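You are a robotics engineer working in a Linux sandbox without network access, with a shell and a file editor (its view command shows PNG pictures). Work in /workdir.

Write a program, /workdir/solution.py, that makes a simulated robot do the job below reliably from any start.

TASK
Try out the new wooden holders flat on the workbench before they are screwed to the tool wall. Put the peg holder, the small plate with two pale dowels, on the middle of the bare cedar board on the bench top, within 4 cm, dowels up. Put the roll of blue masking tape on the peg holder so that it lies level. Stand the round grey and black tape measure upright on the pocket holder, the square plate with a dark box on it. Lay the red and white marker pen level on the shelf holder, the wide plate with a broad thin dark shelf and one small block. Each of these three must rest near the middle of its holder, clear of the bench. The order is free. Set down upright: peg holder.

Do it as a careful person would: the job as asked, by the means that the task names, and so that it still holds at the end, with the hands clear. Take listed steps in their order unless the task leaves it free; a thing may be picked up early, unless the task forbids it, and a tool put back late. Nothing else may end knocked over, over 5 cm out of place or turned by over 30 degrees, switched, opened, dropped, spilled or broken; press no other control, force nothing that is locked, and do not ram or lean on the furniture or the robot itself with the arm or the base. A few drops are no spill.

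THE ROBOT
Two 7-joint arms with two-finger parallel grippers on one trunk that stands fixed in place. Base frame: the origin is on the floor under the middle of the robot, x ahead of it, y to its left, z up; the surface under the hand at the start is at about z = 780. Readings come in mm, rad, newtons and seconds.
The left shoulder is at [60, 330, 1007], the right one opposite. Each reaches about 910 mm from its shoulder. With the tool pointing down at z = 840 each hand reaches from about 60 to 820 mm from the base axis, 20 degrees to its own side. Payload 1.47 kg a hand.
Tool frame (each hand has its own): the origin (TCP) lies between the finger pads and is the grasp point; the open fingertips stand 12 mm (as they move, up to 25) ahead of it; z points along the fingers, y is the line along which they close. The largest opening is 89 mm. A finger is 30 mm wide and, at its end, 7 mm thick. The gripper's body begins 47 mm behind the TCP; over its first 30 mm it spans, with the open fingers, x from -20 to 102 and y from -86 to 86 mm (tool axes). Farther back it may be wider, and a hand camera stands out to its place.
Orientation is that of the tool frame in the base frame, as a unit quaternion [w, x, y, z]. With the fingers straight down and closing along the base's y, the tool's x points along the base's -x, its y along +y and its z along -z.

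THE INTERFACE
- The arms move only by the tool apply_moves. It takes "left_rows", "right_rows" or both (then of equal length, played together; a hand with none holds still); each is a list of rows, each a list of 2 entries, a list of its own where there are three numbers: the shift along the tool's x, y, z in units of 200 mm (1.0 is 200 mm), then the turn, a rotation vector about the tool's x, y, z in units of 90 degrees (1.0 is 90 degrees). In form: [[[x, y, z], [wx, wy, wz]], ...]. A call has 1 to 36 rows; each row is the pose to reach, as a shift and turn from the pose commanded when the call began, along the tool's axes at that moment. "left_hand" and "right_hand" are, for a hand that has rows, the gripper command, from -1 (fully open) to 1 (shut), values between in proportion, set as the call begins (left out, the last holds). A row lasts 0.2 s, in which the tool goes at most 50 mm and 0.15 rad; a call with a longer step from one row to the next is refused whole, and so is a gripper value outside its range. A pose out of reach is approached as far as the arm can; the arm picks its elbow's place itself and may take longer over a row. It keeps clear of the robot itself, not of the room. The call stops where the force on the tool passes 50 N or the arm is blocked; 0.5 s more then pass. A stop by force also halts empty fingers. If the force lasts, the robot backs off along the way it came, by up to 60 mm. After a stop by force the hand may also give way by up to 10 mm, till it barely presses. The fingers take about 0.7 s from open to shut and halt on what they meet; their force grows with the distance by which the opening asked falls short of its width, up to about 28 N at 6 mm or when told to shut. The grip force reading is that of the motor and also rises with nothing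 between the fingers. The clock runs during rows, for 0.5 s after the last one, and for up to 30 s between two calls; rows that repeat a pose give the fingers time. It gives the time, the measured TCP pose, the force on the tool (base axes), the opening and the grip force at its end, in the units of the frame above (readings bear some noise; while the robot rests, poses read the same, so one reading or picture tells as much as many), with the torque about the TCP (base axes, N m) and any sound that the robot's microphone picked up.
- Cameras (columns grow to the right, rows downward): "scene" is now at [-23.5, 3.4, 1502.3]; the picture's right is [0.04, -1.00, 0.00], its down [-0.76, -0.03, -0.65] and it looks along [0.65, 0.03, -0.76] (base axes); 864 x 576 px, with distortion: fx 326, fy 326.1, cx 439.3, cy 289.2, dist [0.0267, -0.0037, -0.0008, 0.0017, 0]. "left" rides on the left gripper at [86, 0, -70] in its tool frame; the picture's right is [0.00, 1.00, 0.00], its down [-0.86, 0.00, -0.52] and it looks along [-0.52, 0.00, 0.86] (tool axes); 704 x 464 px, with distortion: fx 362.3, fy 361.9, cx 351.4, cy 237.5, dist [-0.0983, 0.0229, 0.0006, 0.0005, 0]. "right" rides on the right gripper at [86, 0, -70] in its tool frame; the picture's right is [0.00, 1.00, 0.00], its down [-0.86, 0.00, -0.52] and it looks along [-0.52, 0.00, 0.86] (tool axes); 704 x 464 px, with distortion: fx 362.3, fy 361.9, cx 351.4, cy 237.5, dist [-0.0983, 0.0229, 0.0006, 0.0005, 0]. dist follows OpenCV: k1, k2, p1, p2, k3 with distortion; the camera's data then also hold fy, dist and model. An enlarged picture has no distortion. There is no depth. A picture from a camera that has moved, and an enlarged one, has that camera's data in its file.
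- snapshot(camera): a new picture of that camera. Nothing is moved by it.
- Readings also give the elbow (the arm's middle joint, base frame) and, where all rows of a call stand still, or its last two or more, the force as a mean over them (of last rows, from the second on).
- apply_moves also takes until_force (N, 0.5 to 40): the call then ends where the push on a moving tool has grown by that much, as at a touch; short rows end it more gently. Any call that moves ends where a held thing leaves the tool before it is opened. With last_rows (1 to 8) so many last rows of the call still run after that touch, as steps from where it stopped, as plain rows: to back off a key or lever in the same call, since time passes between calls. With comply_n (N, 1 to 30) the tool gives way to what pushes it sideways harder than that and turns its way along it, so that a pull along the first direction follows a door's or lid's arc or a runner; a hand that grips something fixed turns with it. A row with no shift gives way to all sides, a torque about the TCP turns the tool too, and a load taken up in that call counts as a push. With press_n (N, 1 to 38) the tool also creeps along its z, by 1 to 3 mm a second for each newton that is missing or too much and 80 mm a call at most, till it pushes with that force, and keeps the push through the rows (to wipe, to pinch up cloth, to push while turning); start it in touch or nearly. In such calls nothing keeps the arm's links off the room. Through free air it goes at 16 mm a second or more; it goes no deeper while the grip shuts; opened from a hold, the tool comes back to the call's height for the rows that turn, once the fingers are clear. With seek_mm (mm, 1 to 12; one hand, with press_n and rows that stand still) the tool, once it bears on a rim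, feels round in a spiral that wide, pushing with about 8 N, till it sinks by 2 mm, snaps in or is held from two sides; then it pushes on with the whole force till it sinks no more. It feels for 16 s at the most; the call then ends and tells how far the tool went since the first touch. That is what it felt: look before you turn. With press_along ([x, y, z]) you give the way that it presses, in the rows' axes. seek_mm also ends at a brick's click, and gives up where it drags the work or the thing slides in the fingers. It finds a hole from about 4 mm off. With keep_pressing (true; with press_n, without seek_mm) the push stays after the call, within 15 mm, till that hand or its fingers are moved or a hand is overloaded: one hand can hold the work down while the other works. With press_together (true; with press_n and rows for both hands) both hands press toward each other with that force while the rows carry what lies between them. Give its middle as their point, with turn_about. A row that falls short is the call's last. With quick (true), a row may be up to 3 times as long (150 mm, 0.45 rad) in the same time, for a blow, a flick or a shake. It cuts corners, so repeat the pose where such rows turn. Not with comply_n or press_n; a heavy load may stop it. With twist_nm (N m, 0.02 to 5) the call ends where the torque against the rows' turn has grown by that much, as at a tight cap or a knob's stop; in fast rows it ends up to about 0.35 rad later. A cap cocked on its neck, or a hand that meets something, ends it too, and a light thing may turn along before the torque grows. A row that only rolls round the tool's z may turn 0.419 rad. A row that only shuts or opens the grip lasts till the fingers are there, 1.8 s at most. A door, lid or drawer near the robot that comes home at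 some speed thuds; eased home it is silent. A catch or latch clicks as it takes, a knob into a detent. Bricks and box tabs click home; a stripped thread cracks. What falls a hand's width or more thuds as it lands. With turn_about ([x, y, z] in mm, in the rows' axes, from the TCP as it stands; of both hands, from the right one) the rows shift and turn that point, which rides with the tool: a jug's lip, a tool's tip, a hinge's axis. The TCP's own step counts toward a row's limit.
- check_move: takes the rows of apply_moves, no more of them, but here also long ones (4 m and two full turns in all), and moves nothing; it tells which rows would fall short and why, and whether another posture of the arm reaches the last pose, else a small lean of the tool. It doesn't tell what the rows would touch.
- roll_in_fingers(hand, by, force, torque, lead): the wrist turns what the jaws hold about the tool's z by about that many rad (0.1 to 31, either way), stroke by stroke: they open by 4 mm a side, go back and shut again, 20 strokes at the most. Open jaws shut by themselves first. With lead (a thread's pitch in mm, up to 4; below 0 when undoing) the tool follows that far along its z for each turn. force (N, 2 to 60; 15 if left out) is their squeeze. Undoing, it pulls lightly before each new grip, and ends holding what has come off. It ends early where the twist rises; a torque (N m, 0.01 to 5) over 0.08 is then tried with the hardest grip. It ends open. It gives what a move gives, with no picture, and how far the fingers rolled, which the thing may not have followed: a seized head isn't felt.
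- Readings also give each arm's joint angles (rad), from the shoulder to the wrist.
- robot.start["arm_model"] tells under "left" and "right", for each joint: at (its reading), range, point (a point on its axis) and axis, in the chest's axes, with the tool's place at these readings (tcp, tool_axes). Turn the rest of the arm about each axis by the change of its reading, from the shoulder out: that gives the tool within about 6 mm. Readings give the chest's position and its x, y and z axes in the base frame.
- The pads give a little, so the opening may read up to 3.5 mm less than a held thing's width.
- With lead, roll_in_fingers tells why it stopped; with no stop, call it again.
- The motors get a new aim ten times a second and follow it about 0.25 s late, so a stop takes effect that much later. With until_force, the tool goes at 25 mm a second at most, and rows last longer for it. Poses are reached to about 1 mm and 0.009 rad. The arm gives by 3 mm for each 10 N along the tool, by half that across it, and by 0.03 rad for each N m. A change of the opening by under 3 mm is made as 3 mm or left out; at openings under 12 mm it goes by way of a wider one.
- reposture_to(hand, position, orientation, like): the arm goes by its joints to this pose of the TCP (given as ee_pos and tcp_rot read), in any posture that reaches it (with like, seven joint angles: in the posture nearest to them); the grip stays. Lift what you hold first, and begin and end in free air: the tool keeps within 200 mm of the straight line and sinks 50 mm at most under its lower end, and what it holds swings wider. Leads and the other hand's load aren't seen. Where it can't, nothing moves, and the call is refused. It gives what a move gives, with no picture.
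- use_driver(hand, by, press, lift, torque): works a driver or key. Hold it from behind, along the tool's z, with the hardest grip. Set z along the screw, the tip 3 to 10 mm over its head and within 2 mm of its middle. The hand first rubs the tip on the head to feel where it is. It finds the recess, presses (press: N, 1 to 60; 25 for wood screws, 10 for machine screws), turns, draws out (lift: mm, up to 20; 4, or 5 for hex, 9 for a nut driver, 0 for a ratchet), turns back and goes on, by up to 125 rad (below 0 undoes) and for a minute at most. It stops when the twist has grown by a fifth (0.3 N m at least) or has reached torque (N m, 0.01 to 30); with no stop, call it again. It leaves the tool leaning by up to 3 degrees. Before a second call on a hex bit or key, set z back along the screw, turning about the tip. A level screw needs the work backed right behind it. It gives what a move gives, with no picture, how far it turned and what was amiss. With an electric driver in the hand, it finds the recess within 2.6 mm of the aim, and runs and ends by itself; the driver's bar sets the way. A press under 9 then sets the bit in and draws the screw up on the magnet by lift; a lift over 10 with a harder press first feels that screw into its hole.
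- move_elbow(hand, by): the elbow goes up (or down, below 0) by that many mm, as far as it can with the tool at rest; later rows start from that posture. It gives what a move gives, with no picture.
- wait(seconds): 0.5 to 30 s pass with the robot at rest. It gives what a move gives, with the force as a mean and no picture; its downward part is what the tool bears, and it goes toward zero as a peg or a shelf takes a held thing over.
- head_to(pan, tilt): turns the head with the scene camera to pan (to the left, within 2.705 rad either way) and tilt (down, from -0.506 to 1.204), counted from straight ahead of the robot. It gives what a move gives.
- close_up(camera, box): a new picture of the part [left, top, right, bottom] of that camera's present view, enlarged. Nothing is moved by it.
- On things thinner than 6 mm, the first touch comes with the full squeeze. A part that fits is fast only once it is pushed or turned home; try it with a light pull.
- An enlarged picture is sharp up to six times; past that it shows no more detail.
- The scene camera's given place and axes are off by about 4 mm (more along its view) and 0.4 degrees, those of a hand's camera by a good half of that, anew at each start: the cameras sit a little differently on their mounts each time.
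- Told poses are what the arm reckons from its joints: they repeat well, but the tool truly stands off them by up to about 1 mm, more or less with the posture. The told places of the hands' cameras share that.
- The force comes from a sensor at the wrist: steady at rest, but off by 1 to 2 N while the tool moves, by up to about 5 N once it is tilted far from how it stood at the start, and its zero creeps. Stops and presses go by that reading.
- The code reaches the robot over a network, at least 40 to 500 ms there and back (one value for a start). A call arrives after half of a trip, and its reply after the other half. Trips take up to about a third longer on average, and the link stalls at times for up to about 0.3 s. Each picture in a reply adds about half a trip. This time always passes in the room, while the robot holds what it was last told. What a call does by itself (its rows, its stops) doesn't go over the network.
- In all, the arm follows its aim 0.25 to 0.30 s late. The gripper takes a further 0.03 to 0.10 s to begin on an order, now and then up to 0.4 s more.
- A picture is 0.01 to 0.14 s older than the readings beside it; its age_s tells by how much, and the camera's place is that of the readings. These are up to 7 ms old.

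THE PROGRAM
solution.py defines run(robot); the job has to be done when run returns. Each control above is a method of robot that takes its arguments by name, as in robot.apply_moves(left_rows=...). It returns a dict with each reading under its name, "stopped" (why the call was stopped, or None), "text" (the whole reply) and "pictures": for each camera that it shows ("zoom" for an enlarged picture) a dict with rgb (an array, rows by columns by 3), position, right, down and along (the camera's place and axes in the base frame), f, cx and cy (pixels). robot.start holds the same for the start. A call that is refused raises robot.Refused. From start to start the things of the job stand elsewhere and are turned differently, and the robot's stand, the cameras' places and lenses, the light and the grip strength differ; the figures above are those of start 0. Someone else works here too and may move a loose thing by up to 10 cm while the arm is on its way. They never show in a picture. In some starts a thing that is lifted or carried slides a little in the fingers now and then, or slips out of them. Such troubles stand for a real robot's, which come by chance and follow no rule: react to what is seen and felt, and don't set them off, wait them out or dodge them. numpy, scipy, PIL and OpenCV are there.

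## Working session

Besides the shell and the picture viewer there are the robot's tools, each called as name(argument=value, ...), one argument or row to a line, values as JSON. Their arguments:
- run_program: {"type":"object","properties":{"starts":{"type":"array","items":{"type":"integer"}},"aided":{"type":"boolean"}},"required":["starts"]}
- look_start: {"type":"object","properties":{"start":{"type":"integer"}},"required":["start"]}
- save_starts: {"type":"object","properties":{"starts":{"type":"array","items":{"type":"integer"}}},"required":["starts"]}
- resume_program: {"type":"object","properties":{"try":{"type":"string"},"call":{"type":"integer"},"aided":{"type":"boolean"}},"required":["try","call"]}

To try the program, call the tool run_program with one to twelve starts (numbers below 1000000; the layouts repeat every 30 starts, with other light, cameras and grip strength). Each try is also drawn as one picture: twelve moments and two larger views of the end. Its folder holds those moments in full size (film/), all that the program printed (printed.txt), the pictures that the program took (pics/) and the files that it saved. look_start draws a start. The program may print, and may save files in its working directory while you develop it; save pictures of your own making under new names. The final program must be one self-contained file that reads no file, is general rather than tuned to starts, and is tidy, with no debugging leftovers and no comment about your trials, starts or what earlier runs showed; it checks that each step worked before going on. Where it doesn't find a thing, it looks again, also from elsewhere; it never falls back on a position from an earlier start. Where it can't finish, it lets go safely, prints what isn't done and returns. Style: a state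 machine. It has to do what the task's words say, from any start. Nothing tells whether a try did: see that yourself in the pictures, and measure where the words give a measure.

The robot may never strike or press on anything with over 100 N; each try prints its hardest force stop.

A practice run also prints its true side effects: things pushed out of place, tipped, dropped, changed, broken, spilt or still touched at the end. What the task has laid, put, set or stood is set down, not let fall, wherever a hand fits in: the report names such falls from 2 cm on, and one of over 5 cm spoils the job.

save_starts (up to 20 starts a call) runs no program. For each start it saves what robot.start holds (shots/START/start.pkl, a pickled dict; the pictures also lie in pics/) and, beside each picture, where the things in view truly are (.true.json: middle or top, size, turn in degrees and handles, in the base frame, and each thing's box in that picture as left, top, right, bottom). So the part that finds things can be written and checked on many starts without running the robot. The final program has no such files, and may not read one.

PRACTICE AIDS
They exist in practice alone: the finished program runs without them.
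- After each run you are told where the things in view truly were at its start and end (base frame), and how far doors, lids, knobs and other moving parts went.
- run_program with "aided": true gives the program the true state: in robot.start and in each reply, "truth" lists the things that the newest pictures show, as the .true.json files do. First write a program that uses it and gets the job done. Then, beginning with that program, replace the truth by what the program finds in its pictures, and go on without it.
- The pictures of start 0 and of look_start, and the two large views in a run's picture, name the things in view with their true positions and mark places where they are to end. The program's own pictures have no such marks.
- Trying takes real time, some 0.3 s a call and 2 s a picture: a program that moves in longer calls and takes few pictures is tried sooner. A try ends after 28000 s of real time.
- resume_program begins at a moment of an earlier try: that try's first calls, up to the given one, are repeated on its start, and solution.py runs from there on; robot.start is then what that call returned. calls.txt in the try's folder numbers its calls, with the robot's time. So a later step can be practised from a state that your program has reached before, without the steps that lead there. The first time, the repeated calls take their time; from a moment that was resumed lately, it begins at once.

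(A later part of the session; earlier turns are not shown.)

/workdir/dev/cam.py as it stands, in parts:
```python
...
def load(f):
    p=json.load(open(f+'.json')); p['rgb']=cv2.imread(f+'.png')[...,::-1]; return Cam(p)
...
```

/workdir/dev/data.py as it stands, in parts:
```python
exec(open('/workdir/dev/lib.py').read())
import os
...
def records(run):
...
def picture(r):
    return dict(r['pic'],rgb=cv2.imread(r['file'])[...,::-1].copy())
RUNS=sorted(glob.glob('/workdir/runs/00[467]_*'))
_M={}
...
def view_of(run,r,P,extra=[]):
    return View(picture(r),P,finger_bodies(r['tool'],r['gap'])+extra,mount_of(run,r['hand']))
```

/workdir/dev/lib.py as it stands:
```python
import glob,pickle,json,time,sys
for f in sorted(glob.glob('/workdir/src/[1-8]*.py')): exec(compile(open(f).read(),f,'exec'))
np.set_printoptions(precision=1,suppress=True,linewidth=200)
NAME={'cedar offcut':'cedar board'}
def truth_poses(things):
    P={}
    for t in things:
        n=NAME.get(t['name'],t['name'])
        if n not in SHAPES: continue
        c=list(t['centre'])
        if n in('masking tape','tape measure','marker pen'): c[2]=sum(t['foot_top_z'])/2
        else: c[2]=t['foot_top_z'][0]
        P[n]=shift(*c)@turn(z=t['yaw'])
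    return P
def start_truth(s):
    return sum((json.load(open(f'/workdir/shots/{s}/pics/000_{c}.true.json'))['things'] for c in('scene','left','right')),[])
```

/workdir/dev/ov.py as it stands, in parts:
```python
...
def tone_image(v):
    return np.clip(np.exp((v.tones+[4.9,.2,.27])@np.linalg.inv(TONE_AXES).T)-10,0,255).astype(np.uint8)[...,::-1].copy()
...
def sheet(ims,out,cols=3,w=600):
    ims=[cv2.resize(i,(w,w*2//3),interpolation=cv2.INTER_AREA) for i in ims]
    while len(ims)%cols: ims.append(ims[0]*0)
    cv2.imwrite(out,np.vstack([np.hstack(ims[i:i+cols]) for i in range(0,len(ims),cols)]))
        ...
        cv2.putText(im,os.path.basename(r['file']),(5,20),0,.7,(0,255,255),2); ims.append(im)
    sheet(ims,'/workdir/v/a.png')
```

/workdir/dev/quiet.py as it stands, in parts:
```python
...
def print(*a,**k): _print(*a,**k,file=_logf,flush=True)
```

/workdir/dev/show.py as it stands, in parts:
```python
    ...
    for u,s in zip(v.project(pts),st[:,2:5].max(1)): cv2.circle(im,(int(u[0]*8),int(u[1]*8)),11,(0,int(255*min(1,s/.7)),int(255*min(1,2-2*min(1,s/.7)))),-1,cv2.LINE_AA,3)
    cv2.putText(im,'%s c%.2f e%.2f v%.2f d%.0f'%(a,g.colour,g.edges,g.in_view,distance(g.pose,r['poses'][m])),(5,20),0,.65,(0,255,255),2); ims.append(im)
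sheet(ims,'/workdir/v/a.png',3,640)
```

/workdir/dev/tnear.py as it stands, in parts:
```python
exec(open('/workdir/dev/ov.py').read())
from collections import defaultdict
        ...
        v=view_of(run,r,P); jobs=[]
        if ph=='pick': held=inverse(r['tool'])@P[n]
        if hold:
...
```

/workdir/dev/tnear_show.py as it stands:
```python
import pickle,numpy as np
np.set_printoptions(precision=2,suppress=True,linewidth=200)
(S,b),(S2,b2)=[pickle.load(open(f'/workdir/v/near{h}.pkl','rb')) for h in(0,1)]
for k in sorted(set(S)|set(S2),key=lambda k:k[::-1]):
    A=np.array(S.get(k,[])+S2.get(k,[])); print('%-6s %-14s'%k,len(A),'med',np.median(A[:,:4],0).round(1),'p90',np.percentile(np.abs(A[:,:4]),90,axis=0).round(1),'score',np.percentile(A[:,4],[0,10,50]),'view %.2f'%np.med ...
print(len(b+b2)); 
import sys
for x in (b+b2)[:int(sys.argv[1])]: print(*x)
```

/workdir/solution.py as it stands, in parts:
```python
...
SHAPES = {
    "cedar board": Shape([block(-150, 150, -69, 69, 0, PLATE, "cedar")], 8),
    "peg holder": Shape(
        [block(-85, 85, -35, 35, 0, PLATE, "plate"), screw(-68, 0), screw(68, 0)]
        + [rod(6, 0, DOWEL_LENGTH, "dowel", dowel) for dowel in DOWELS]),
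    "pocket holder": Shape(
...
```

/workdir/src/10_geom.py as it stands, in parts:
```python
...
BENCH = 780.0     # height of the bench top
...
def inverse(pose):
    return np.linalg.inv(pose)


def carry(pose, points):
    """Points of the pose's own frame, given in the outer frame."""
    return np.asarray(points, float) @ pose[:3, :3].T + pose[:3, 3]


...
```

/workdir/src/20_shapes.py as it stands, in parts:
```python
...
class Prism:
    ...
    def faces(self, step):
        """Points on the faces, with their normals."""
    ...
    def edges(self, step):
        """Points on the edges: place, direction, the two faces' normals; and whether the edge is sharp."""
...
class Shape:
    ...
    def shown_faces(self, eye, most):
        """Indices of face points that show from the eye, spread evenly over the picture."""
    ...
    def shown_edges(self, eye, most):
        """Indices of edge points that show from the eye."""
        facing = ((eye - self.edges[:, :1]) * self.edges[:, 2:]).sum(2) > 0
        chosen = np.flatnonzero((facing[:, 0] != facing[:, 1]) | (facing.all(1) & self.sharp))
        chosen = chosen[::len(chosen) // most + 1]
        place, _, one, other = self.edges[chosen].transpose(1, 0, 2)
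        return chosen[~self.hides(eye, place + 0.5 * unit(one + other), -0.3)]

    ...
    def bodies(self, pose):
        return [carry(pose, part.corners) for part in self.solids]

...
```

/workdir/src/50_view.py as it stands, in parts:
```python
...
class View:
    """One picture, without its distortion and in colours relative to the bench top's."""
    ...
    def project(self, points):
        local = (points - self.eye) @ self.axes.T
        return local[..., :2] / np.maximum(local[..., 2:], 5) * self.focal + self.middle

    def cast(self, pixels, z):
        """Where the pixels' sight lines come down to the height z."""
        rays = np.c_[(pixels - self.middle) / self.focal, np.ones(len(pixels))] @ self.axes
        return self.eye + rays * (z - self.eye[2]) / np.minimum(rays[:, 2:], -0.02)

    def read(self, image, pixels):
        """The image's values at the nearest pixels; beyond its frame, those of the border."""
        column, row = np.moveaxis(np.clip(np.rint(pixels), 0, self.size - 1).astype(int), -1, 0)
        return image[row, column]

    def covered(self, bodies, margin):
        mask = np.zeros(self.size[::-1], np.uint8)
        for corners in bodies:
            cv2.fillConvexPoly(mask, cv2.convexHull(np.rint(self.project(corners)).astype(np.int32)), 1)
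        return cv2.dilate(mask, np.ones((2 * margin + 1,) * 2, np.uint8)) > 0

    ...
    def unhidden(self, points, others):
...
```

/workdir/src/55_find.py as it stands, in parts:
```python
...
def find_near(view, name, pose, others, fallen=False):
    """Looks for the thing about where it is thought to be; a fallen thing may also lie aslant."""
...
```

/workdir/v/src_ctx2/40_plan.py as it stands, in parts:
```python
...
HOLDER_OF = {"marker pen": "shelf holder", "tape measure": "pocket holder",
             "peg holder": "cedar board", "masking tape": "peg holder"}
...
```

```bash
cd /workdir; sed -i "s/        if ph=='pick': held=/        if ph=='near': held=inverse(r['tool']@shift(z=40))@P[n]\n        if ph=='pick': held=/" dev/tnear.py; export OMP_NUM_THREADS=1; time (python3 dev/tnear.py 0 & python3 dev/tnear.py 1; wait); python3 dev/tnear_show.py 70
```

```text
low    cedar board    18 med [ 0.1 -0.7 -0.   0.3] p90 [1.9 2.  0.  1.1] score [0.34 0.38 0.49] view 0.82 false [0.07 0.44]
over   cedar board    18 med [ 0.2 -0.5 -0.   0.3] p90 [1.9 1.9 0.  0.7] score [0.41 0.44 0.53] view 0.79 false [0.17 0.4 ]
back   marker pen     24 med [-0.3 -0.9 -0.  -0.2] p90 [1.7 2.8 0.5 0.9] score [0.26 0.32 0.54] view 1.00 false [0.  0.2]
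entry  marker pen     30 med [-0.4 -0.1 -0.  -0.3] p90 [2.5 2.9 0.5 0.8] score [0.55 0.62 0.69] view 1.00 false [0.   0.31]
held   marker pen     64 med [-0.3 -0.1  0.1  0.5] p90 [2.5 2.5 1.8 3.6] score [0.14 0.28 0.43] view 0.58 false [0. 0.]
hover  marker pen     30 med [-0.2  0.1 -0.  -0.3] p90 [1.9 2.8 0.7 1. ] score [0.51 0.58 0.62] view 1.00 false [0.01 0.16]
near   marker pen     30 med [ 0.   0.1  0.  -0.1] p90 [1.6 2.8 0.9 0.7] score [0.46 0.49 0.53] view 1.00 false [0.   0.25]
pick   marker pen     21 med [ 0.1 -0.  -0.  -0.1] p90 [1.9 2.9 0.6 0.6] score [0.4  0.41 0.46] view 0.93 false [0.01 0.15]
back   masking tape   18 med [-0.1 -0.2  0.   0.1] p90 [2.  1.9 0.7 0.4] score [0.75 0.84 0.87] view 0.96 false [0.02 0.1 ]
entry  masking tape   21 med [ 0.2  0.1 -0.  -0.2] p90 [1.9 2.  0.6 0.5] score [0.82 0.85 0.88] view 1.00 false [0.02 0.09]
held   masking tape   55 med [-0.6  0.2  0.4  0.2] p90 [2.  1.7 1.  0.8] score [0.32 0.73 0.8 ] view 0.75 false [0. 0.]
hover  masking tape   21 med [ 0.1  0.2 -0.  -0.2] p90 [1.9 1.9 0.6 0.5] score [0.78 0.84 0.88] view 1.00 false [0.02 0.14]
near   masking tape   21 med [-0.2  0.3 -0.   0.1] p90 [1.7 1.8 0.6 0.4] score [0.67 0.82 0.87] view 0.90 false [0.04 0.08]
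pick   masking tape   13 med [-0.5 -0.1  0.1 -0. ] p90 [1.6 0.9 0.5 0.4] score [0.56 0.62 0.83] view 0.84 false [0.05 0.19]
back   peg holder     18 med [ 0.4 -0.4  0.  -0.1] p90 [1.8 2.6 0.  0.6] score [0.45 0.46 0.58] view 1.00 false [0.14 0.26]
entry  peg holder     18 med [ 0.1 -0.3  0.  -0. ] p90 [2.6 1.7 0.  0.6] score [0.43 0.45 0.53] view 1.00 false [0.11 0.28]
held   peg holder     54 med [-0.5 -0.   0.3  0.8] p90 [2.9 1.6 0.9 1.4] score [0.2  0.31 0.43] view 0.84 false [0. 0.]
hover  peg holder     18 med [ 0.1 -0.2 -0.  -0.1] p90 [2.4 1.6 0.  0.7] score [0.42 0.44 0.54] view 1.00 false [0.08 0.22]
low    peg holder     18 med [-0.2 -0.3 -0.4  0. ] p90 [30.2  6.2  9.9  1.8] score [0.19 0.19 0.29] view 0.58 false [0.07 0.23]
near   peg holder     18 med [-0.1 -0.1 -0.   0.1] p90 [1.9 1.4 0.  0.6] score [0.3  0.3  0.46] view 1.00 false [0.05 0.24]
over   peg holder     18 med [-0.1  0.1 -0.1  0.1] p90 [2.  1.8 0.6 0.6] score [0.3  0.53 0.56] view 0.63 false [0.12 0.24]
pick   peg holder     12 med [-0.3  0.   0.  -0. ] p90 [0.9 1.3 0.  0.5] score [0.18 0.27 0.38] view 0.94 false [0.1  0.31]
low    pocket holder  18 med [ 0.6 -0.3 -0.   0.2] p90 [2.4 2.1 0.  0.5] score [0.33 0.53 0.58] view 0.81 false [0.02 0.28]
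over   pocket holder  18 med [ 0.7 -0.7 -0.   0.1] p90 [2.5 2.3 0.  0.5] score [0.46 0.56 0.61] view 0.82 false [0.06 0.27]
low    shelf holder   17 med [-0.8 -0.8  0.1  0.1] p90 [2.2 2.7 0.3 0.7] score [0.06 0.17 0.35] view 0.49 false [0.04 0.12]
over   shelf holder   17 med [-0.6 -0.3  0.  -0.1] p90 [3.1 2.7 0.4 0.6] score [0.14 0.27 0.54] view 0.60 false [0.04 0.2 ]
back   tape measure   18 med [ 0.4 -0.5  0.   0.1] p90 [2.8 2.  0.  1.1] score [0.23 0.51 0.58] view 1.00 false [0.04 0.21]
entry  tape measure   20 med [-0.2 -0.9  0.   0.3] p90 [3.5 3.  0.  0.8] score [0.41 0.49 0.56] view 1.00 false [0.06 0.35]
held   tape measure   54 med [-0.2 -0.4  0.5  0.9] p90 [2.9 2.2 7.1 3.1] score [0.08 0.33 0.52] view 0.43 false [0. 0.]
hover  tape measure   20 med [-0.4 -1.1  0.   0.2] p90 [3.6 2.8 0.  0.8] score [0.39 0.47 0.56] view 1.00 false [0.02 0.3 ]
near   tape measure   20 med [-0.2 -0.5 -0.   0.8] p90 [3.5 2.8 0.  2. ] score [0.25 0.37 0.46] view 1.00 false [0.03 0.2 ]
pick   tape measure   14 med [-1.1 -0.6  0.   1.9] p90 [3.3 2.5 0.  3.2] score [0.24 0.32 0.42] view 0.86 false [0.23 0.31]
79
006_start1/pics/053_right.png held low tape measure [1.49 0.98 1.51] 5 0.59
006_start3/pics/024_left.png held low marker pen [-0.46  0.55 -0.24] 0 0.14
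006_start3/pics/039_right.png entry tape measure [-0.23 -1.49 -0.  ] 0 0.65 0.35
006_start3/pics/048_right.png held lifted tape measure [-0.61 -0.63 -6.29] -1 0.61
006_start3/pics/051_right.png held over tape measure [ 0.66 -1.35 -5.62] 1 0.52
006_start3/pics/051_right.png over pocket holder [ 2.27 -1.74  0.01] 0 0.61 0.26
006_start3/pics/053_right.png held low tape measure [ 0.15 -1.04 -5.32] 2 0.48
006_start5/pics/014_left.png near marker pen [ 0.23 -1.52 -0.31] 0 0.54 0.25
006_start5/pics/053_left.png held low marker pen [-1.4  -1.01 -0.64] 6 0.31
006_start5/pics/067_right.png entry tape measure [-6.41 -1.72  0.01] 0 0.41 0.02
006_start5/pics/070_right.png hover tape measure [-4.01 -1.61  0.01] -1 0.39 0.3
006_start5/pics/077_right.png held lifted tape measure [-4.39 -1.36  2.1 ] 1 0.08
006_start5/pics/080_right.png over pocket holder [-3.05 -1.15  0.  ] 0 0.66 0.27
006_start5/pics/106_left.png over cedar board [ 0.04 -2.99 -0.01] 0 0.57 0.4
006_start5/pics/108_left.png low cedar board [ 0.17 -2.56  0.01] 0 0.5 0.44
007_start10/pics/025_left.png held low marker pen [ 1.11 -2.84  0.  ] 2 0.15
007_start10/pics/068_right.png pick tape measure [-3.48 -0.74  0.01] 2 0.4 0.24
007_start12/pics/080_right.png pick tape measure [-0.86  1.61  0.01] 2 0.47 0.26
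007_start12/pics/114_left.png over cedar board [ 0.62 -0.71 -0.  ] 1 0.45 0.32
007_start14/pics/030_left.png entry marker pen [-2.67  0.27 -0.33] -1 0.7 0.31
007_start14/pics/069_left.png held low marker pen [-2.9  -2.02 -1.57] 5 0.45
007_start14/pics/128_left.png over cedar board [ 1.18  0.04 -0.  ] 0 0.53 0.29
007_start14/pics/157_right.png low peg holder [29.87 -0.85 -9.72] -2 0.28 0.23
007_start16/pics/047_right.png pick tape measure [-0.9  -1.31 -0.01] 4 0.31 0.12
007_start16/pics/101_left.png over cedar board [-0.09 -0.1   0.  ] 0 0.46 0.3
007_start16/pics/132_left.png low peg holder [-0.13  0.62  0.04] 0 0.2 0.04
007_start4/pics/075_left.png over shelf holder [-0.03  2.07  0.  ] 1 0.14 0.02
007_start4/pics/077_left.png low shelf holder [-1.38  1.24  0.19] 0 0.06 0.01
007_start4/pics/098_left.png pick tape measure [-0.07  2.16  0.01] 2 0.44 0.24
007_start4/pics/126_left.png pick peg holder [-0.27  1.06 -0.  ] 0 0.18 0.08
007_start4/pics/132_left.png over cedar board [ 0.54  1.12 -0.01] 0 0.51 0.31
007_start4/pics/140_left.png back peg holder [ 1.41  1.59 -0.  ] 0 0.6 0.26
007_start4/pics/183_left.png low peg holder [29.19 -5.11 -9.43] -1 0.22 0.03
007_start8/pics/023_left.png held over marker pen [-1.86  2.23  0.32] 5 0.49
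007_start8/pics/025_left.png held low marker pen [-1.29  2.23 -0.44] 4 0.43
007_start8/pics/047_right.png pick tape measure [ 0.67 -1.02  0.  ] 1 0.46 0.25
007_start8/pics/082_right.png over cedar board [ 1.65 -1.28 -0.01] 0 0.51 0.32
007_start8/pics/113_right.png low peg holder [ 32.06  -6.34 -10.37] 1 0.25 0.07
006_start2/pics/048_right.png held lifted tape measure [ 0.67 -1.33 -6.31] 0 0.53
006_start2/pics/051_right.png held over tape measure [-0.01 -1.52 -7.81] 1 0.52
006_start2/pics/053_right.png held low tape measure [ 0.4  -1.37 -7.65] 1 0.52
006_start2/pics/081_left.png low cedar board [-0.37 -0.92 -0.  ] 0 0.53 0.28
006_start2/pics/109_left.png low peg holder [12.37 13.19 -4.07] -4 0.27 0.01
006_start4/pics/094_left.png held lifted tape measure [0.14 0.82 5.93] 1 0.41
006_start4/pics/123_left.png over cedar board [ 0.37  1.18 -0.01] 0 0.49 0.31
006_start4/pics/170_left.png low peg holder [ 0.68 -0.22 -0.22] 0 0.19 0.18
006_start6/pics/022_left.png over shelf holder [ 0.04  0.86 -0.01] 0 0.18 0.01
006_start6/pics/024_left.png low shelf holder [ 0.1   1.11 -0.01] 0 0.13 0.06
006_start6/pics/069_left.png hover peg holder [ 0.67  1.47 -0.  ] 0 0.48 0.22
007_start11/pics/067_right.png pick tape measure [-0.35 -2.68  0.  ] -1 0.48 0.3
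007_start11/pics/073_right.png over pocket holder [ 1.08 -1.08 -0.  ] 0 0.57 0.27
007_start11/pics/076_right.png held low tape measure [ 0.75 -1.33  0.62] 4 0.61
007_start13/pics/079_right.png pick tape measure [-6.32  1.47 -0.01] 1 0.36 0.31
007_start13/pics/082_right.png held lifted tape measure [-2.22 -0.59 -7.31] 0 0.51
007_start13/pics/085_right.png held over tape measure [-1.77  0.05 -8.34] 0 0.49
007_start13/pics/087_right.png held low tape measure [-2.36 -0.14 -8.62] 1 0.49
007_start13/pics/145_left.png low peg holder [ 1.84  0.08 -0.59] 0 0.19 0.09
007_start15/pics/086_right.png low pocket holder [-1.54  0.3  -0.  ] 0 0.65 0.28
007_start17/pics/026_left.png low shelf holder [-1.39 -1.54  0.18] 0 0.2 0.01
007_start17/pics/048_right.png pick tape measure [-2.99  0.67  0.01] 2 0.54 0.27
007_start17/pics/077_left.png pick peg holder [-0.95 -0.04  0.  ] 0 0.52 0.31
007_start17/pics/083_left.png over cedar board [-0.99 -1.02  0.01] 0 0.62 0.29
007_start17/pics/111_right.png over peg holder [-0.73 -0.9   0.24] 0 0.53 0.24
007_start17/pics/114_right.png low peg holder [-1.19 -0.61  0.39] -1 0.19 0.02
007_start7/pics/069_right.png entry tape measure [-1.86 -3.49  0.02] 0 0.44 0.25
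007_start7/pics/080_right.png held lifted tape measure [-1.66 -2.97  5.42] 0 0.13
007_start7/pics/083_right.png held over tape measure [-0.11 -2.06  7.09] 1 0.42
007_start7/pics/085_right.png held low tape measure [ 0.05 -2.87  7.15] 2 0.39
007_start7/pics/085_right.png low pocket holder [ 0.5  -3.52 -0.  ] 1 0.61 0.24
007_start7/pics/097_right.png entry peg holder [-1.21 -0.92  0.  ] 0 0.64 0.28
real	1m54.587s
user	3m39.902s
sys	0m0.844s
```

```bash
cd /workdir; cat > dev/ovt.py <<'E'
exec(open('/workdir/dev/ov.py').read())
# ovt.py name run/picprefix ...  truth overlay, cropped
n,=[k for k in SHAPES if k.startswith(sys.argv[1])]; ims=[]
for a in sys.argv[2:]:
    run,f=a.split('/'); run='/workdir/runs/'+run
    r,=[r for r in records(run) if os.path.basename(r['file']).startswith(f)]
    v=view_of(run,r,r['poses']); P=r['poses'][n]; c=carry(P,SHAPES[n].centre); u=v.project(c); R=SHAPES[n].radius*v.focal[0]/np.linalg.norm(c-v.eye)*1.15
    k=240/R; M=np.array([[k,0,240-k*u[0]],[0,k,240-k*u[1]]]); im=cv2.warpAffine(np.clip((tone_image(v)/255.)**.6*255,0,255).astype(np.uint8),M,(480,480),flags=cv2.INTER_CUBIC)
    sh=SHAPES[n]; e=sh.shown_edges(carry(inverse(P),v.eye),2000)
    for q in v.project(carry(P,sh.edges[e,0]))@M[:,:2].T+M[:,2]: cv2.circle(im,(int(q[0]*8),int(q[1]*8)),10,(0,255,0),-1,cv2.LINE_AA,3)
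    cv2.putText(im,a+' '+r['phase']+' t%d'%r['truth'][n]['tilt'],(5,20),0,.6,(0,255,255),2); ims.append(im)
while len(ims)%4: ims.append(ims[0]*0)
cv2.imwrite('/workdir/v/a.png',np.vstack([np.hstack(ims[i:i+4]) for i in range(0,len(ims),4)]))
E
python3 dev/ovt.py tape\ m 006_start5/067 006_start5/070 007_start13/079 007_start13/082 006_start2/051 007_start7/069 007_start7/083 006_start3/039; grep -A12 '"tape measure"' shots/5/pics/000_scene.true.json | head -5; python3 -c "
import json
for t in json.load(open('/workdir/shots/5/pics/000_scene.true.json'))['things']:
    if t['name']=='tape measure': print(t)"
```

```text
{"time_s": 0.0, "things": [{"name": "peg holder", "centre": [420.0, 325.0, 826.0], "size": [170.0, 70.0, 92.0], "yaw": 165.0, "tilt": 0, "foot_top_z": [780.0, 872.0], "box": [289, 252, 365, 330]}, {"name": "cedar offcut", "centre": [625.0, 99.0, 788.0], "size": [300.0, 138.0, 16.0], "yaw": -80.0, "tilt": 0, "foot_top_z": [780.0, 796.0], "box": [385, 208, 524, 259]}, {"name": "masking tape", "centre": [439.0, 164.0, 792.0], "size": [112.0, 112.0, 25.0], "yaw": -145.0, "tilt": 0, "foot_top_z": [780.0, 805.0], "box": [379, 268, 435, 320]}, {"name": "tape measure", "centre": [413.0, 16.0, 813.0], "size": [72.0, 32.0, 67.0], "yaw": -175.0, "tilt": 1, "foot_top_z": [780.0, 847.0], "box": [468, 291, 491, 335]}, {"name": "pocket holder", "centre": [486.0, -274.0, 818.0], "size": [130.0, 130.0, 76.0], "yaw": 42.0, "tilt": 0, "foot_top_z": [780.0, 856.0], "box": [580, 257, 688, 351]}, {"name": "marker pen", "centre": [815.0, 340.0, 789.0], "size": [135.0, 20.0, 18.0], "yaw": 106.0, "tilt": 0, "foot_top_z": [780.0, 798.0], "box": [347, 162, 400, 172]}, {"name": "shelf holder", "centre": [690.0, 425.0, 823.0], "size": [110.0, 170.0, 86.0], "yaw": -180.0, "tilt": 0,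 "foot_top_z": [780.0, 866.0], "box": [284, 165, 366, 218]}, {"name": "wood screw", "centre": [354.0, 342.0, 809.0], "size": [9.0, 9.0, 42.0], "yaw": -158.0, "tilt": 0, "foot_top_z": [788.0, 830.0], "box": [302, 302, 309, 315]}, {"name": "wood screw", "centre": [486.0, 308.0, 809.0], "size": [9.0, 9.0, 42.0], "yaw": 165.0, "tilt": 0, "foot_top_z": [788.0, 830.0], "box": [341, 252, 347, 266]}, {"name": "clamp screw", "centre": [703.0, -159.0, 793.0], "handles": [[623.0, -170.0, 793.0]], "moves": "turns", "axis": [0.98, -0.21, 0.0], "pivot": [816.0, -183.0, 793.0], "now": -0.0, "shut_open": [0.0, 360.0], "box": [552, 240, 583, 252]}, {"name": "wood screw", "centre": [690.0, 359.0, 809.0], "size": [9.0, 9.0, 42.0], "yaw": -180.0, "tilt": 0, "foot_top_z": [788.0, 830.0], "box": [348, 184, 353, 198]}]}
{'name': 'tape measure', 'centre': [413.0, 16.0, 813.0], 'size': [72.0, 32.0, 67.0], 'yaw': -175.0, 'tilt': 1, 'foot_top_z': [780.0, 847.0], 'box': [468, 291, 491, 335]}
```

View /workdir/v/a.png

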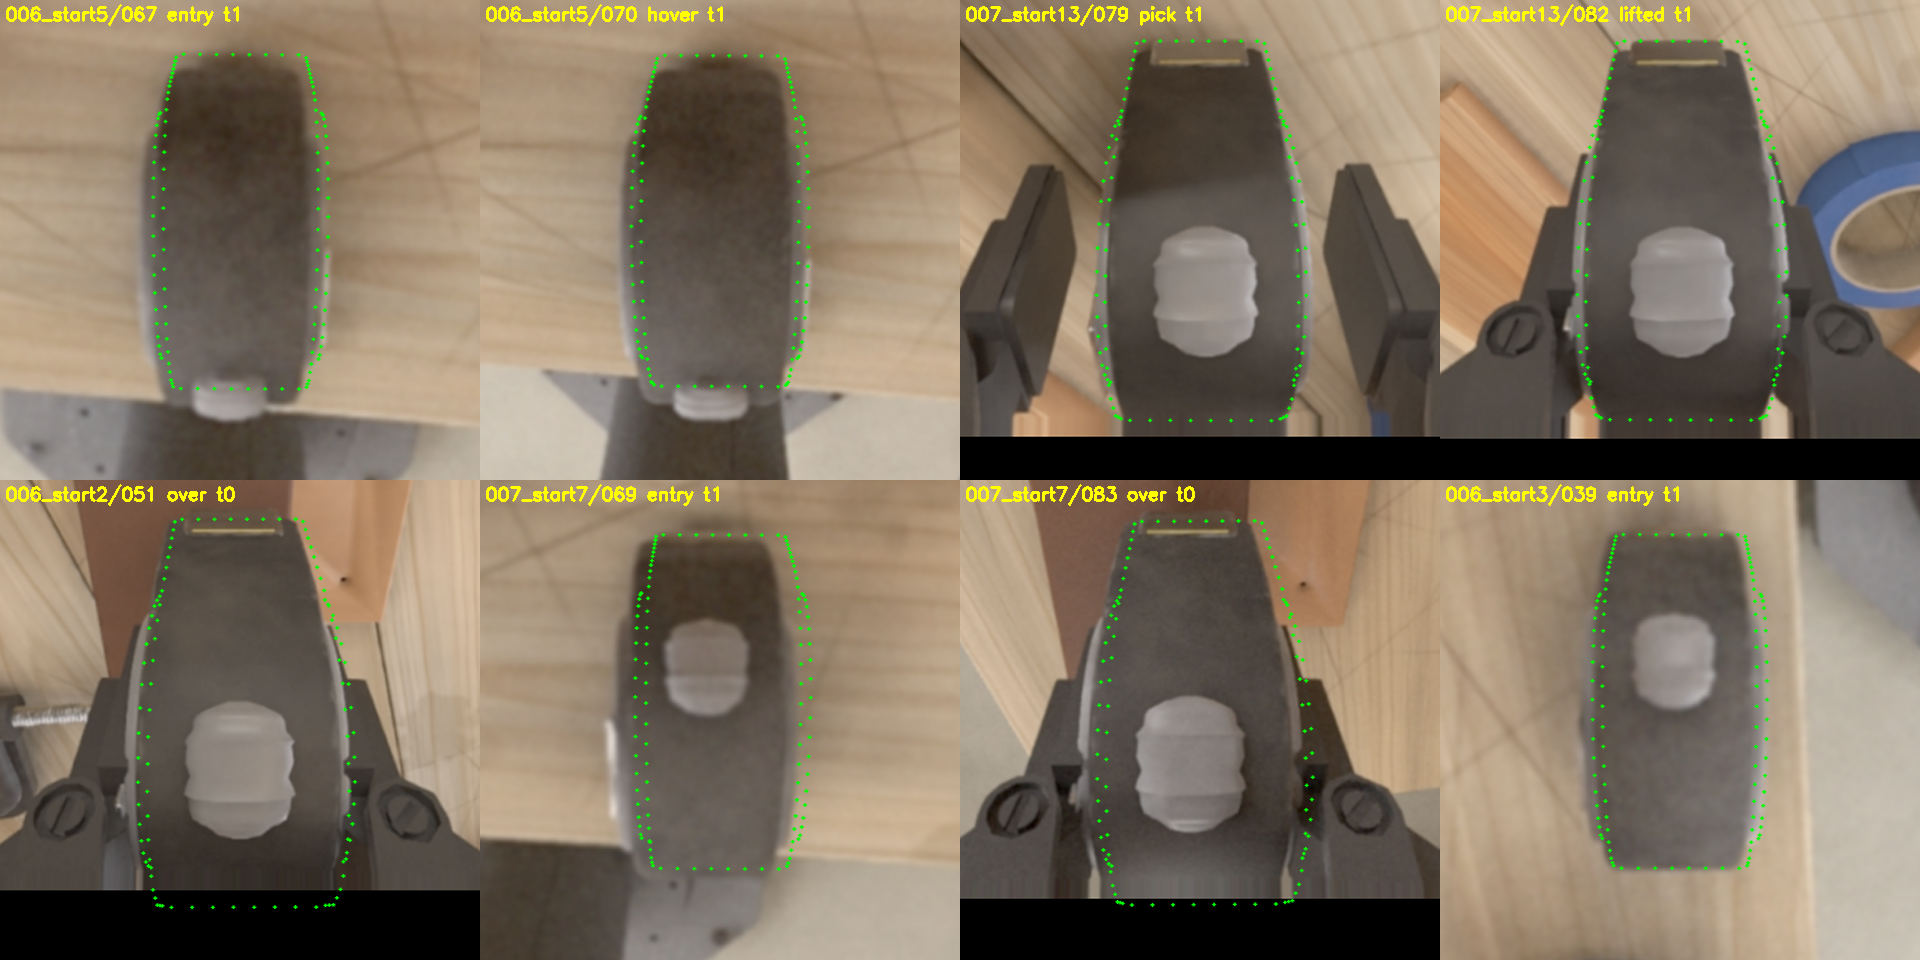

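```bash
cd /workdir; cat > dev/ovc.py <<'E'
exec(open('/workdir/dev/ov.py').read())
# ovc.py name:run/picprefix ...  truth overlay with per-point colour likeness
ims=[]
for a in sys.argv[1:]:
    n,rest=a.split(':'); n,=[k for k in SHAPES if k.startswith(n)]
    run,f=rest.split('/'); run='/workdir/runs/'+run
    r,=[r for r in records(run) if os.path.basename(r['file']).startswith(f)]; P=dict(r['poses']); t=r['target']
    extra=SHAPES[t].bodies(P.pop(t)) if t!=n else []
    v=view_of(run,r,P,extra); pose=P.pop(n); g=v.fit(n,pose,P,ON_A_SURFACE); sh=SHAPES[n]
    im=tone_image(v); im[~v.open]=im[~v.open]*.7+np.uint8([30,0,0])
    k=sh.shown_faces(carry(inverse(g.pose),v.eye),300); pts=carry(g.pose,sh.faces[k,0]); ok=v.unhidden(pts,P); px=v.project(pts[ok]); col=sh.face_colours[k][ok]
    like=v.read(v.likeness,px)[np.arange(len(px)),col]; T=v.read(v.tones,px)
    for c in set(col): print(a,COLOURS[c],(col==c).sum(),like[col==c].mean().round(2),np.median(T[col==c],0).round(2).tolist(),T[col==c].std(0).round(2).tolist())
    for u,s in zip(px,like): cv2.circle(im,(int(u[0]),int(u[1])),2,(0,int(255*s),int(255*(1-s))),-1)
    cv2.putText(im,'%s c%.2f e%.2f v%.2f'%(a,g.colour,g.edges,g.in_view),(5,20),0,.65,(0,255,255),2); ims.append(im)
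sheet(ims,'/workdir/v/a.png',3,640)
E
python3 dev/ovc.py sh:007_start4/075 sh:007_start4/077 sh:006_start6/022 peg:007_start14/157 peg:007_start4/126 tape:006_start5/077
```

```text
sh:007_start4/075 red plate 122 0.32 [-0.6000000238418579, 0.20999999344348907, 0.019999999552965164] [0.3400000035762787, 0.07000000029802322, 0.09000000357627869]
sh:007_start4/075 dark wood 52 0.34 [-1.2200000286102295, 0.25999999046325684, 0.07000000029802322] [0.4300000071525574, 0.07999999821186066, 0.10000000149011612]
sh:007_start4/077 red plate 75 0.18 [-0.41999998688697815, 0.20000000298023224, 0.009999999776482582] [0.4399999976158142, 0.09000000357627869, 0.12999999523162842]
sh:007_start4/077 dark wood 9 0.43 [-1.399999976158142, 0.2800000011920929, 0.07000000029802322] [0.20000000298023224, 0.03999999910593033, 0.05999999865889549]
sh:006_start6/022 red plate 120 0.4 [-0.6000000238418579, 0.23999999463558197, 0.019999999552965164] [0.3100000023841858, 0.07999999821186066, 0.10999999940395355]
sh:006_start6/022 dark wood 48 0.3 [-1.25, 0.3199999928474426, 0.07999999821186066] [0.3700000047683716, 0.10000000149011612, 0.11999999731779099]
peg:007_start14/157 plate 13 0.46 [-1.0, 0.20999999344348907, 0.15000000596046448] [0.3499999940395355, 0.05000000074505806, 0.05999999865889549]
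peg:007_start14/157 pale wood 23 0.5 [-0.6100000143051147, 0.05999999865889549, 0.10000000149011612] [0.38999998569488525, 0.029999999329447746, 0.05999999865889549]
peg:007_start4/126 plate 190 0.54 [-0.25, 0.18000000715255737, 0.10000000149011612] [0.25999999046325684, 0.05000000074505806, 0.07999999821186066]
peg:007_start4/126 pale wood 81 0.19 [-0.6399999856948853, 0.1599999964237213, 0.20000000298023224] [0.23000000417232513, 0.05999999865889549, 0.10000000149011612]
tape:006_start5/077 black 157 0.22 [-1.649999976158142, 0.05000000074505806, -0.0] [0.4399999976158142, 0.05000000074505806, 0.05999999865889549]
```

View /workdir/v/a.png

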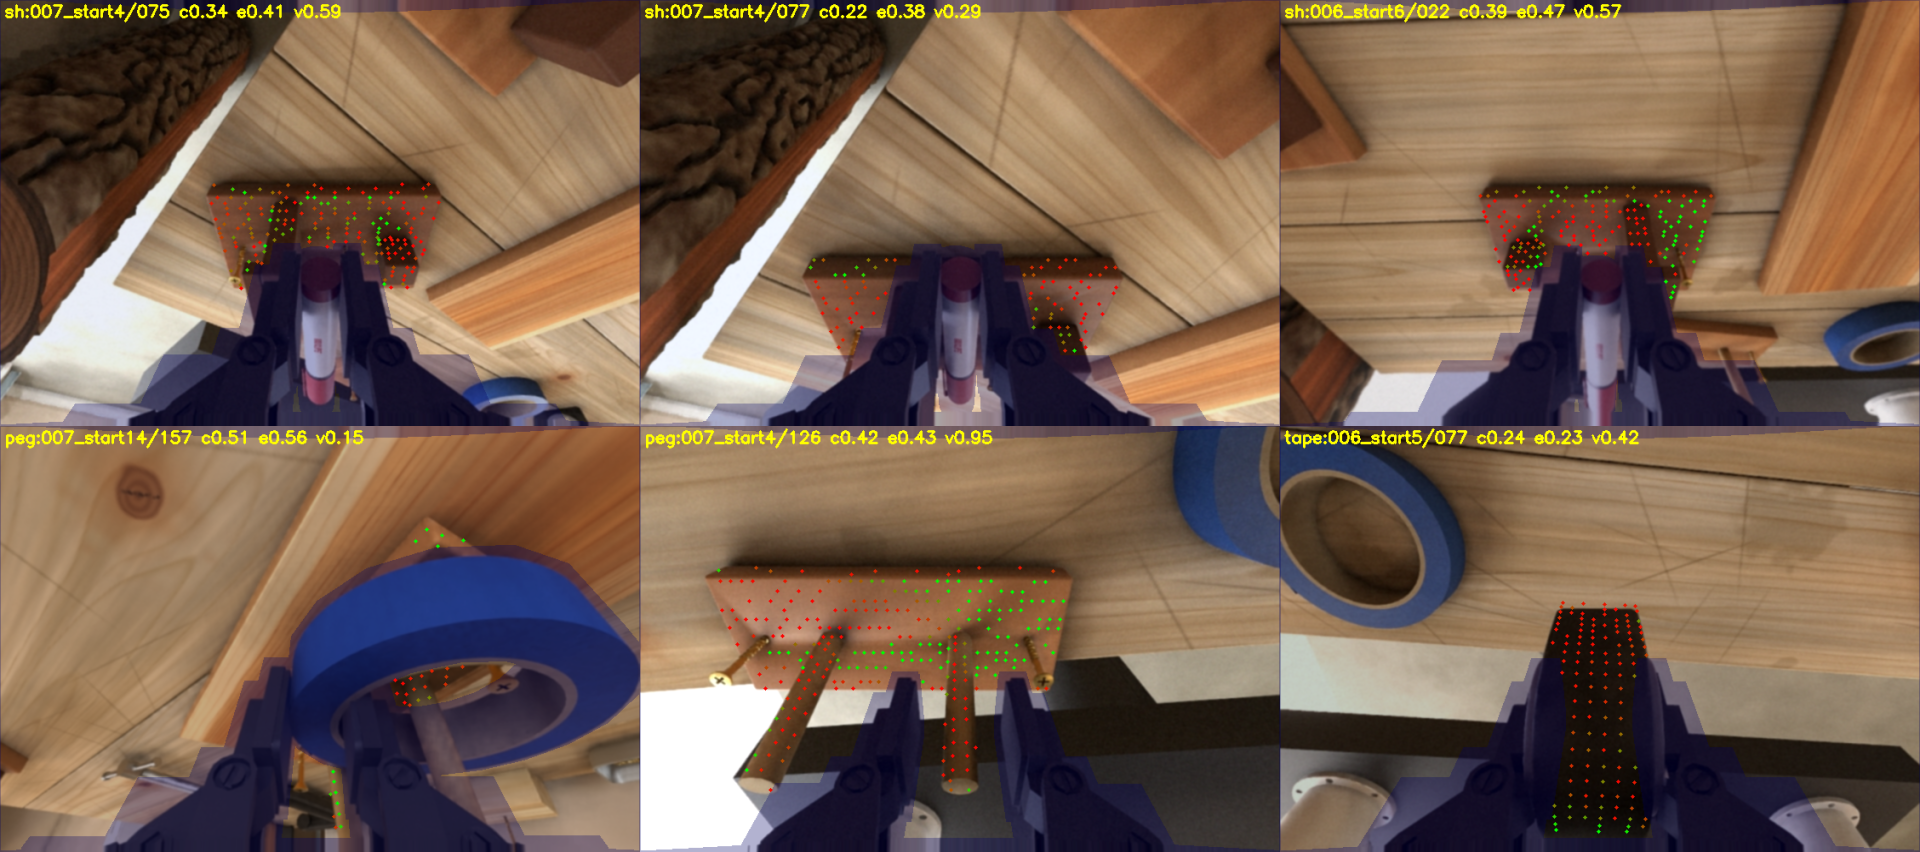

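```bash
cd /workdir; cat > dev/colstat2.py <<'E'
exec(open('/workdir/dev/ov.py').read())
half=int(sys.argv[1]); out=[]
for run in RUNS[1:][half::2]:
    for r in records(run):
        if r['phase']=='lost' or r['cam']=='scene': continue
        P=dict(r['poses'])
        if r['hand']: v=view_of(run,r,P)
        else: v=View(picture(r),P)
        for n in set(r['seen']):
            if n not in P or r['truth'][n]['tilt']>2: continue
            others={m:p for m,p in P.items() if m!=n}
            g=v.fit(n,P[n],others,ON_A_SURFACE) if r['hand'] else find_near(v,n,P[n],others)
            if g.in_view<.3 or g.edges<.25: continue
            sh=SHAPES[n]; k=sh.shown_faces(carry(inverse(g.pose),v.eye),200); pts=carry(g.pose,sh.faces[k,0]); ok=v.unhidden(pts,others)
            main=(n==r['target'] or n==HOLDER_OF.get(r['target']) or not r['hand'])
            out.append((n,bool(r['hand']),main,sh.face_colours[k][ok],v.read(v.tones,v.project(pts[ok]))))
        px=np.random.rand(300,2)*v.size; x,y,_=v.cast(px,BENCH).T
        ok=v.read(v.open&~v.covered([b for m,p in P.items() for b in SHAPES[m].bodies(p)],6),px)&(x>420)&(x<700)&(y>-150)&(y<300)
        out.append(('bench',bool(r['hand']),True,np.zeros(ok.sum(),int),v.read(v.tones,px[ok])))
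pickle.dump(out,open(f'/workdir/v/col{half}.pkl','wb'))
E
export OMP_NUM_THREADS=1; time (python3 dev/colstat2.py 0 & python3 dev/colstat2.py 1; wait)
cat > dev/colstat3.py <<'E'
exec(open('/workdir/dev/lib.py').read())
np.set_printoptions(precision=2)
D=[d for h in(0,1) for d in pickle.load(open(f'/workdir/v/col{h}.pkl','rb')) if d[2]]
ims=[]
for c,nm in enumerate(TONES):
    X=np.vstack([d[4][d[3]==c] for d in D]); m,s=TONES[nm]; mu=np.array(m); C=np.diag(np.array(s)**2*2)
    for _ in range(15):
        d2=((X-mu)@np.linalg.inv(C)*(X-mu)).sum(1); w=7/(4+d2); mu=w@X/w.sum(); C=((X-mu).T*w)@(X-mu)/len(X)
    k=C[0,1:]/C[0,0]; R=C[1:,1:]-np.outer(k,k)*C[0,0]
    print('%-10s'%nm,len(X),'mu',mu,'sd',np.sqrt(np.diag(C)),'slope',k,'res',np.sqrt(np.diag(R)).round(3).tolist(),'corr',round(R[0,1]/np.sqrt(R[0,0]*R[1,1]),2),'old like',(1/(1+((((X-m)/s)**2).sum(1)/4.5)**3)).mean().round(2))
    row=[]
    for a,b,ra,rb in((0,1,(-2.2,.8),(-.4,.6)),(0,2,(-2.2,.8),(-.5,.5)),(1,2,(-.4,.6),(-.5,.5))):
        H=np.histogram2d(X[:,b],X[:,a],100,(rb,ra))[0][::-1]; im=cv2.applyColorMap(np.uint8(np.sqrt(H/max(H.max(),1))*255),cv2.COLORMAP_JET); im=cv2.resize(im,(170,170))
        ce=(int((m[a]-ra[0])/(ra[1]-ra[0])*170),int(170-(m[b]-rb[0])/(rb[1]-rb[0])*170)); cv2.ellipse(im,ce,(int(2.1*s[a]/(ra[1]-ra[0])*170),int(2.1*s[b]/(rb[1]-rb[0])*170)),0,0,360,(255,255,255)); row.append(im)
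    cv2.putText(row[0],nm,(2,14),0,.5,(255,255,255)); ims.append(np.vstack(row))
cv2.imwrite('/workdir/v/a.png',np.hstack(ims))
E
python3 dev/colstat3.py
```

```text
bench      28551 mu [-0.  0. -0.] sd [0.12 0.03 0.03] slope [-0.16 -0.16] res [0.017, 0.026] corr 0.83 old like 0.92
cedar      20009 mu [-0.2   0.23  0.2 ] sd [0.1  0.04 0.04] slope [-0.23 -0.15] res [0.031, 0.038] corr 0.85 old like 0.91
plate      51276 mu [-0.32  0.23  0.18] sd [0.14 0.03 0.04] slope [-0.1  -0.09] res [0.022, 0.033] corr 0.81 old like 0.87
red plate  13547 mu [-0.7   0.28  0.13] sd [0.23 0.04 0.05] slope [-0.09 -0.11] res [0.033, 0.043] corr 0.74 old like 0.77
dark wood  21941 mu [-0.77  0.25  0.01] sd [0.15 0.03 0.04] slope [-0.09 -0.13] res [0.028, 0.031] corr 0.66 old like 0.89
pale wood  23099 mu [0.03 0.04 0.07] sd [0.22 0.05 0.06] slope [-0.18 -0.21] res [0.024, 0.035] corr 0.75 old like 0.79
blue       46424 mu [-0.59 -0.48 -0.74] sd [0.09 0.08 0.05] slope [-0.06 -0.06] res [0.078, 0.054] corr 0.93 old like 0.97
black      30198 mu [-0.9  -0.09 -0.17] sd [0.26 0.04 0.05] slope [-0.1  -0.12] res [0.032, 0.044] corr 0.82 old like 0.89
grey       8082 mu [-0.35 -0.14 -0.25] sd [0.31 0.03 0.05] slope [-0.07 -0.09] res [0.026, 0.037] corr 0.88 old like 0.9
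white      23381 mu [ 0.26 -0.12 -0.21] sd [0.2  0.04 0.04] slope [-0.16 -0.17] res [0.02, 0.026] corr 0.52 old like 0.81
red        18916 mu [-0.58  0.67 -0.14] sd [0.23 0.16 0.06] slope [-0.36 -0.14] res [0.138, 0.047] corr -0.45 old like 0.83
real	2m3.280s
user	3m50.986s
sys	0m2.574s
```

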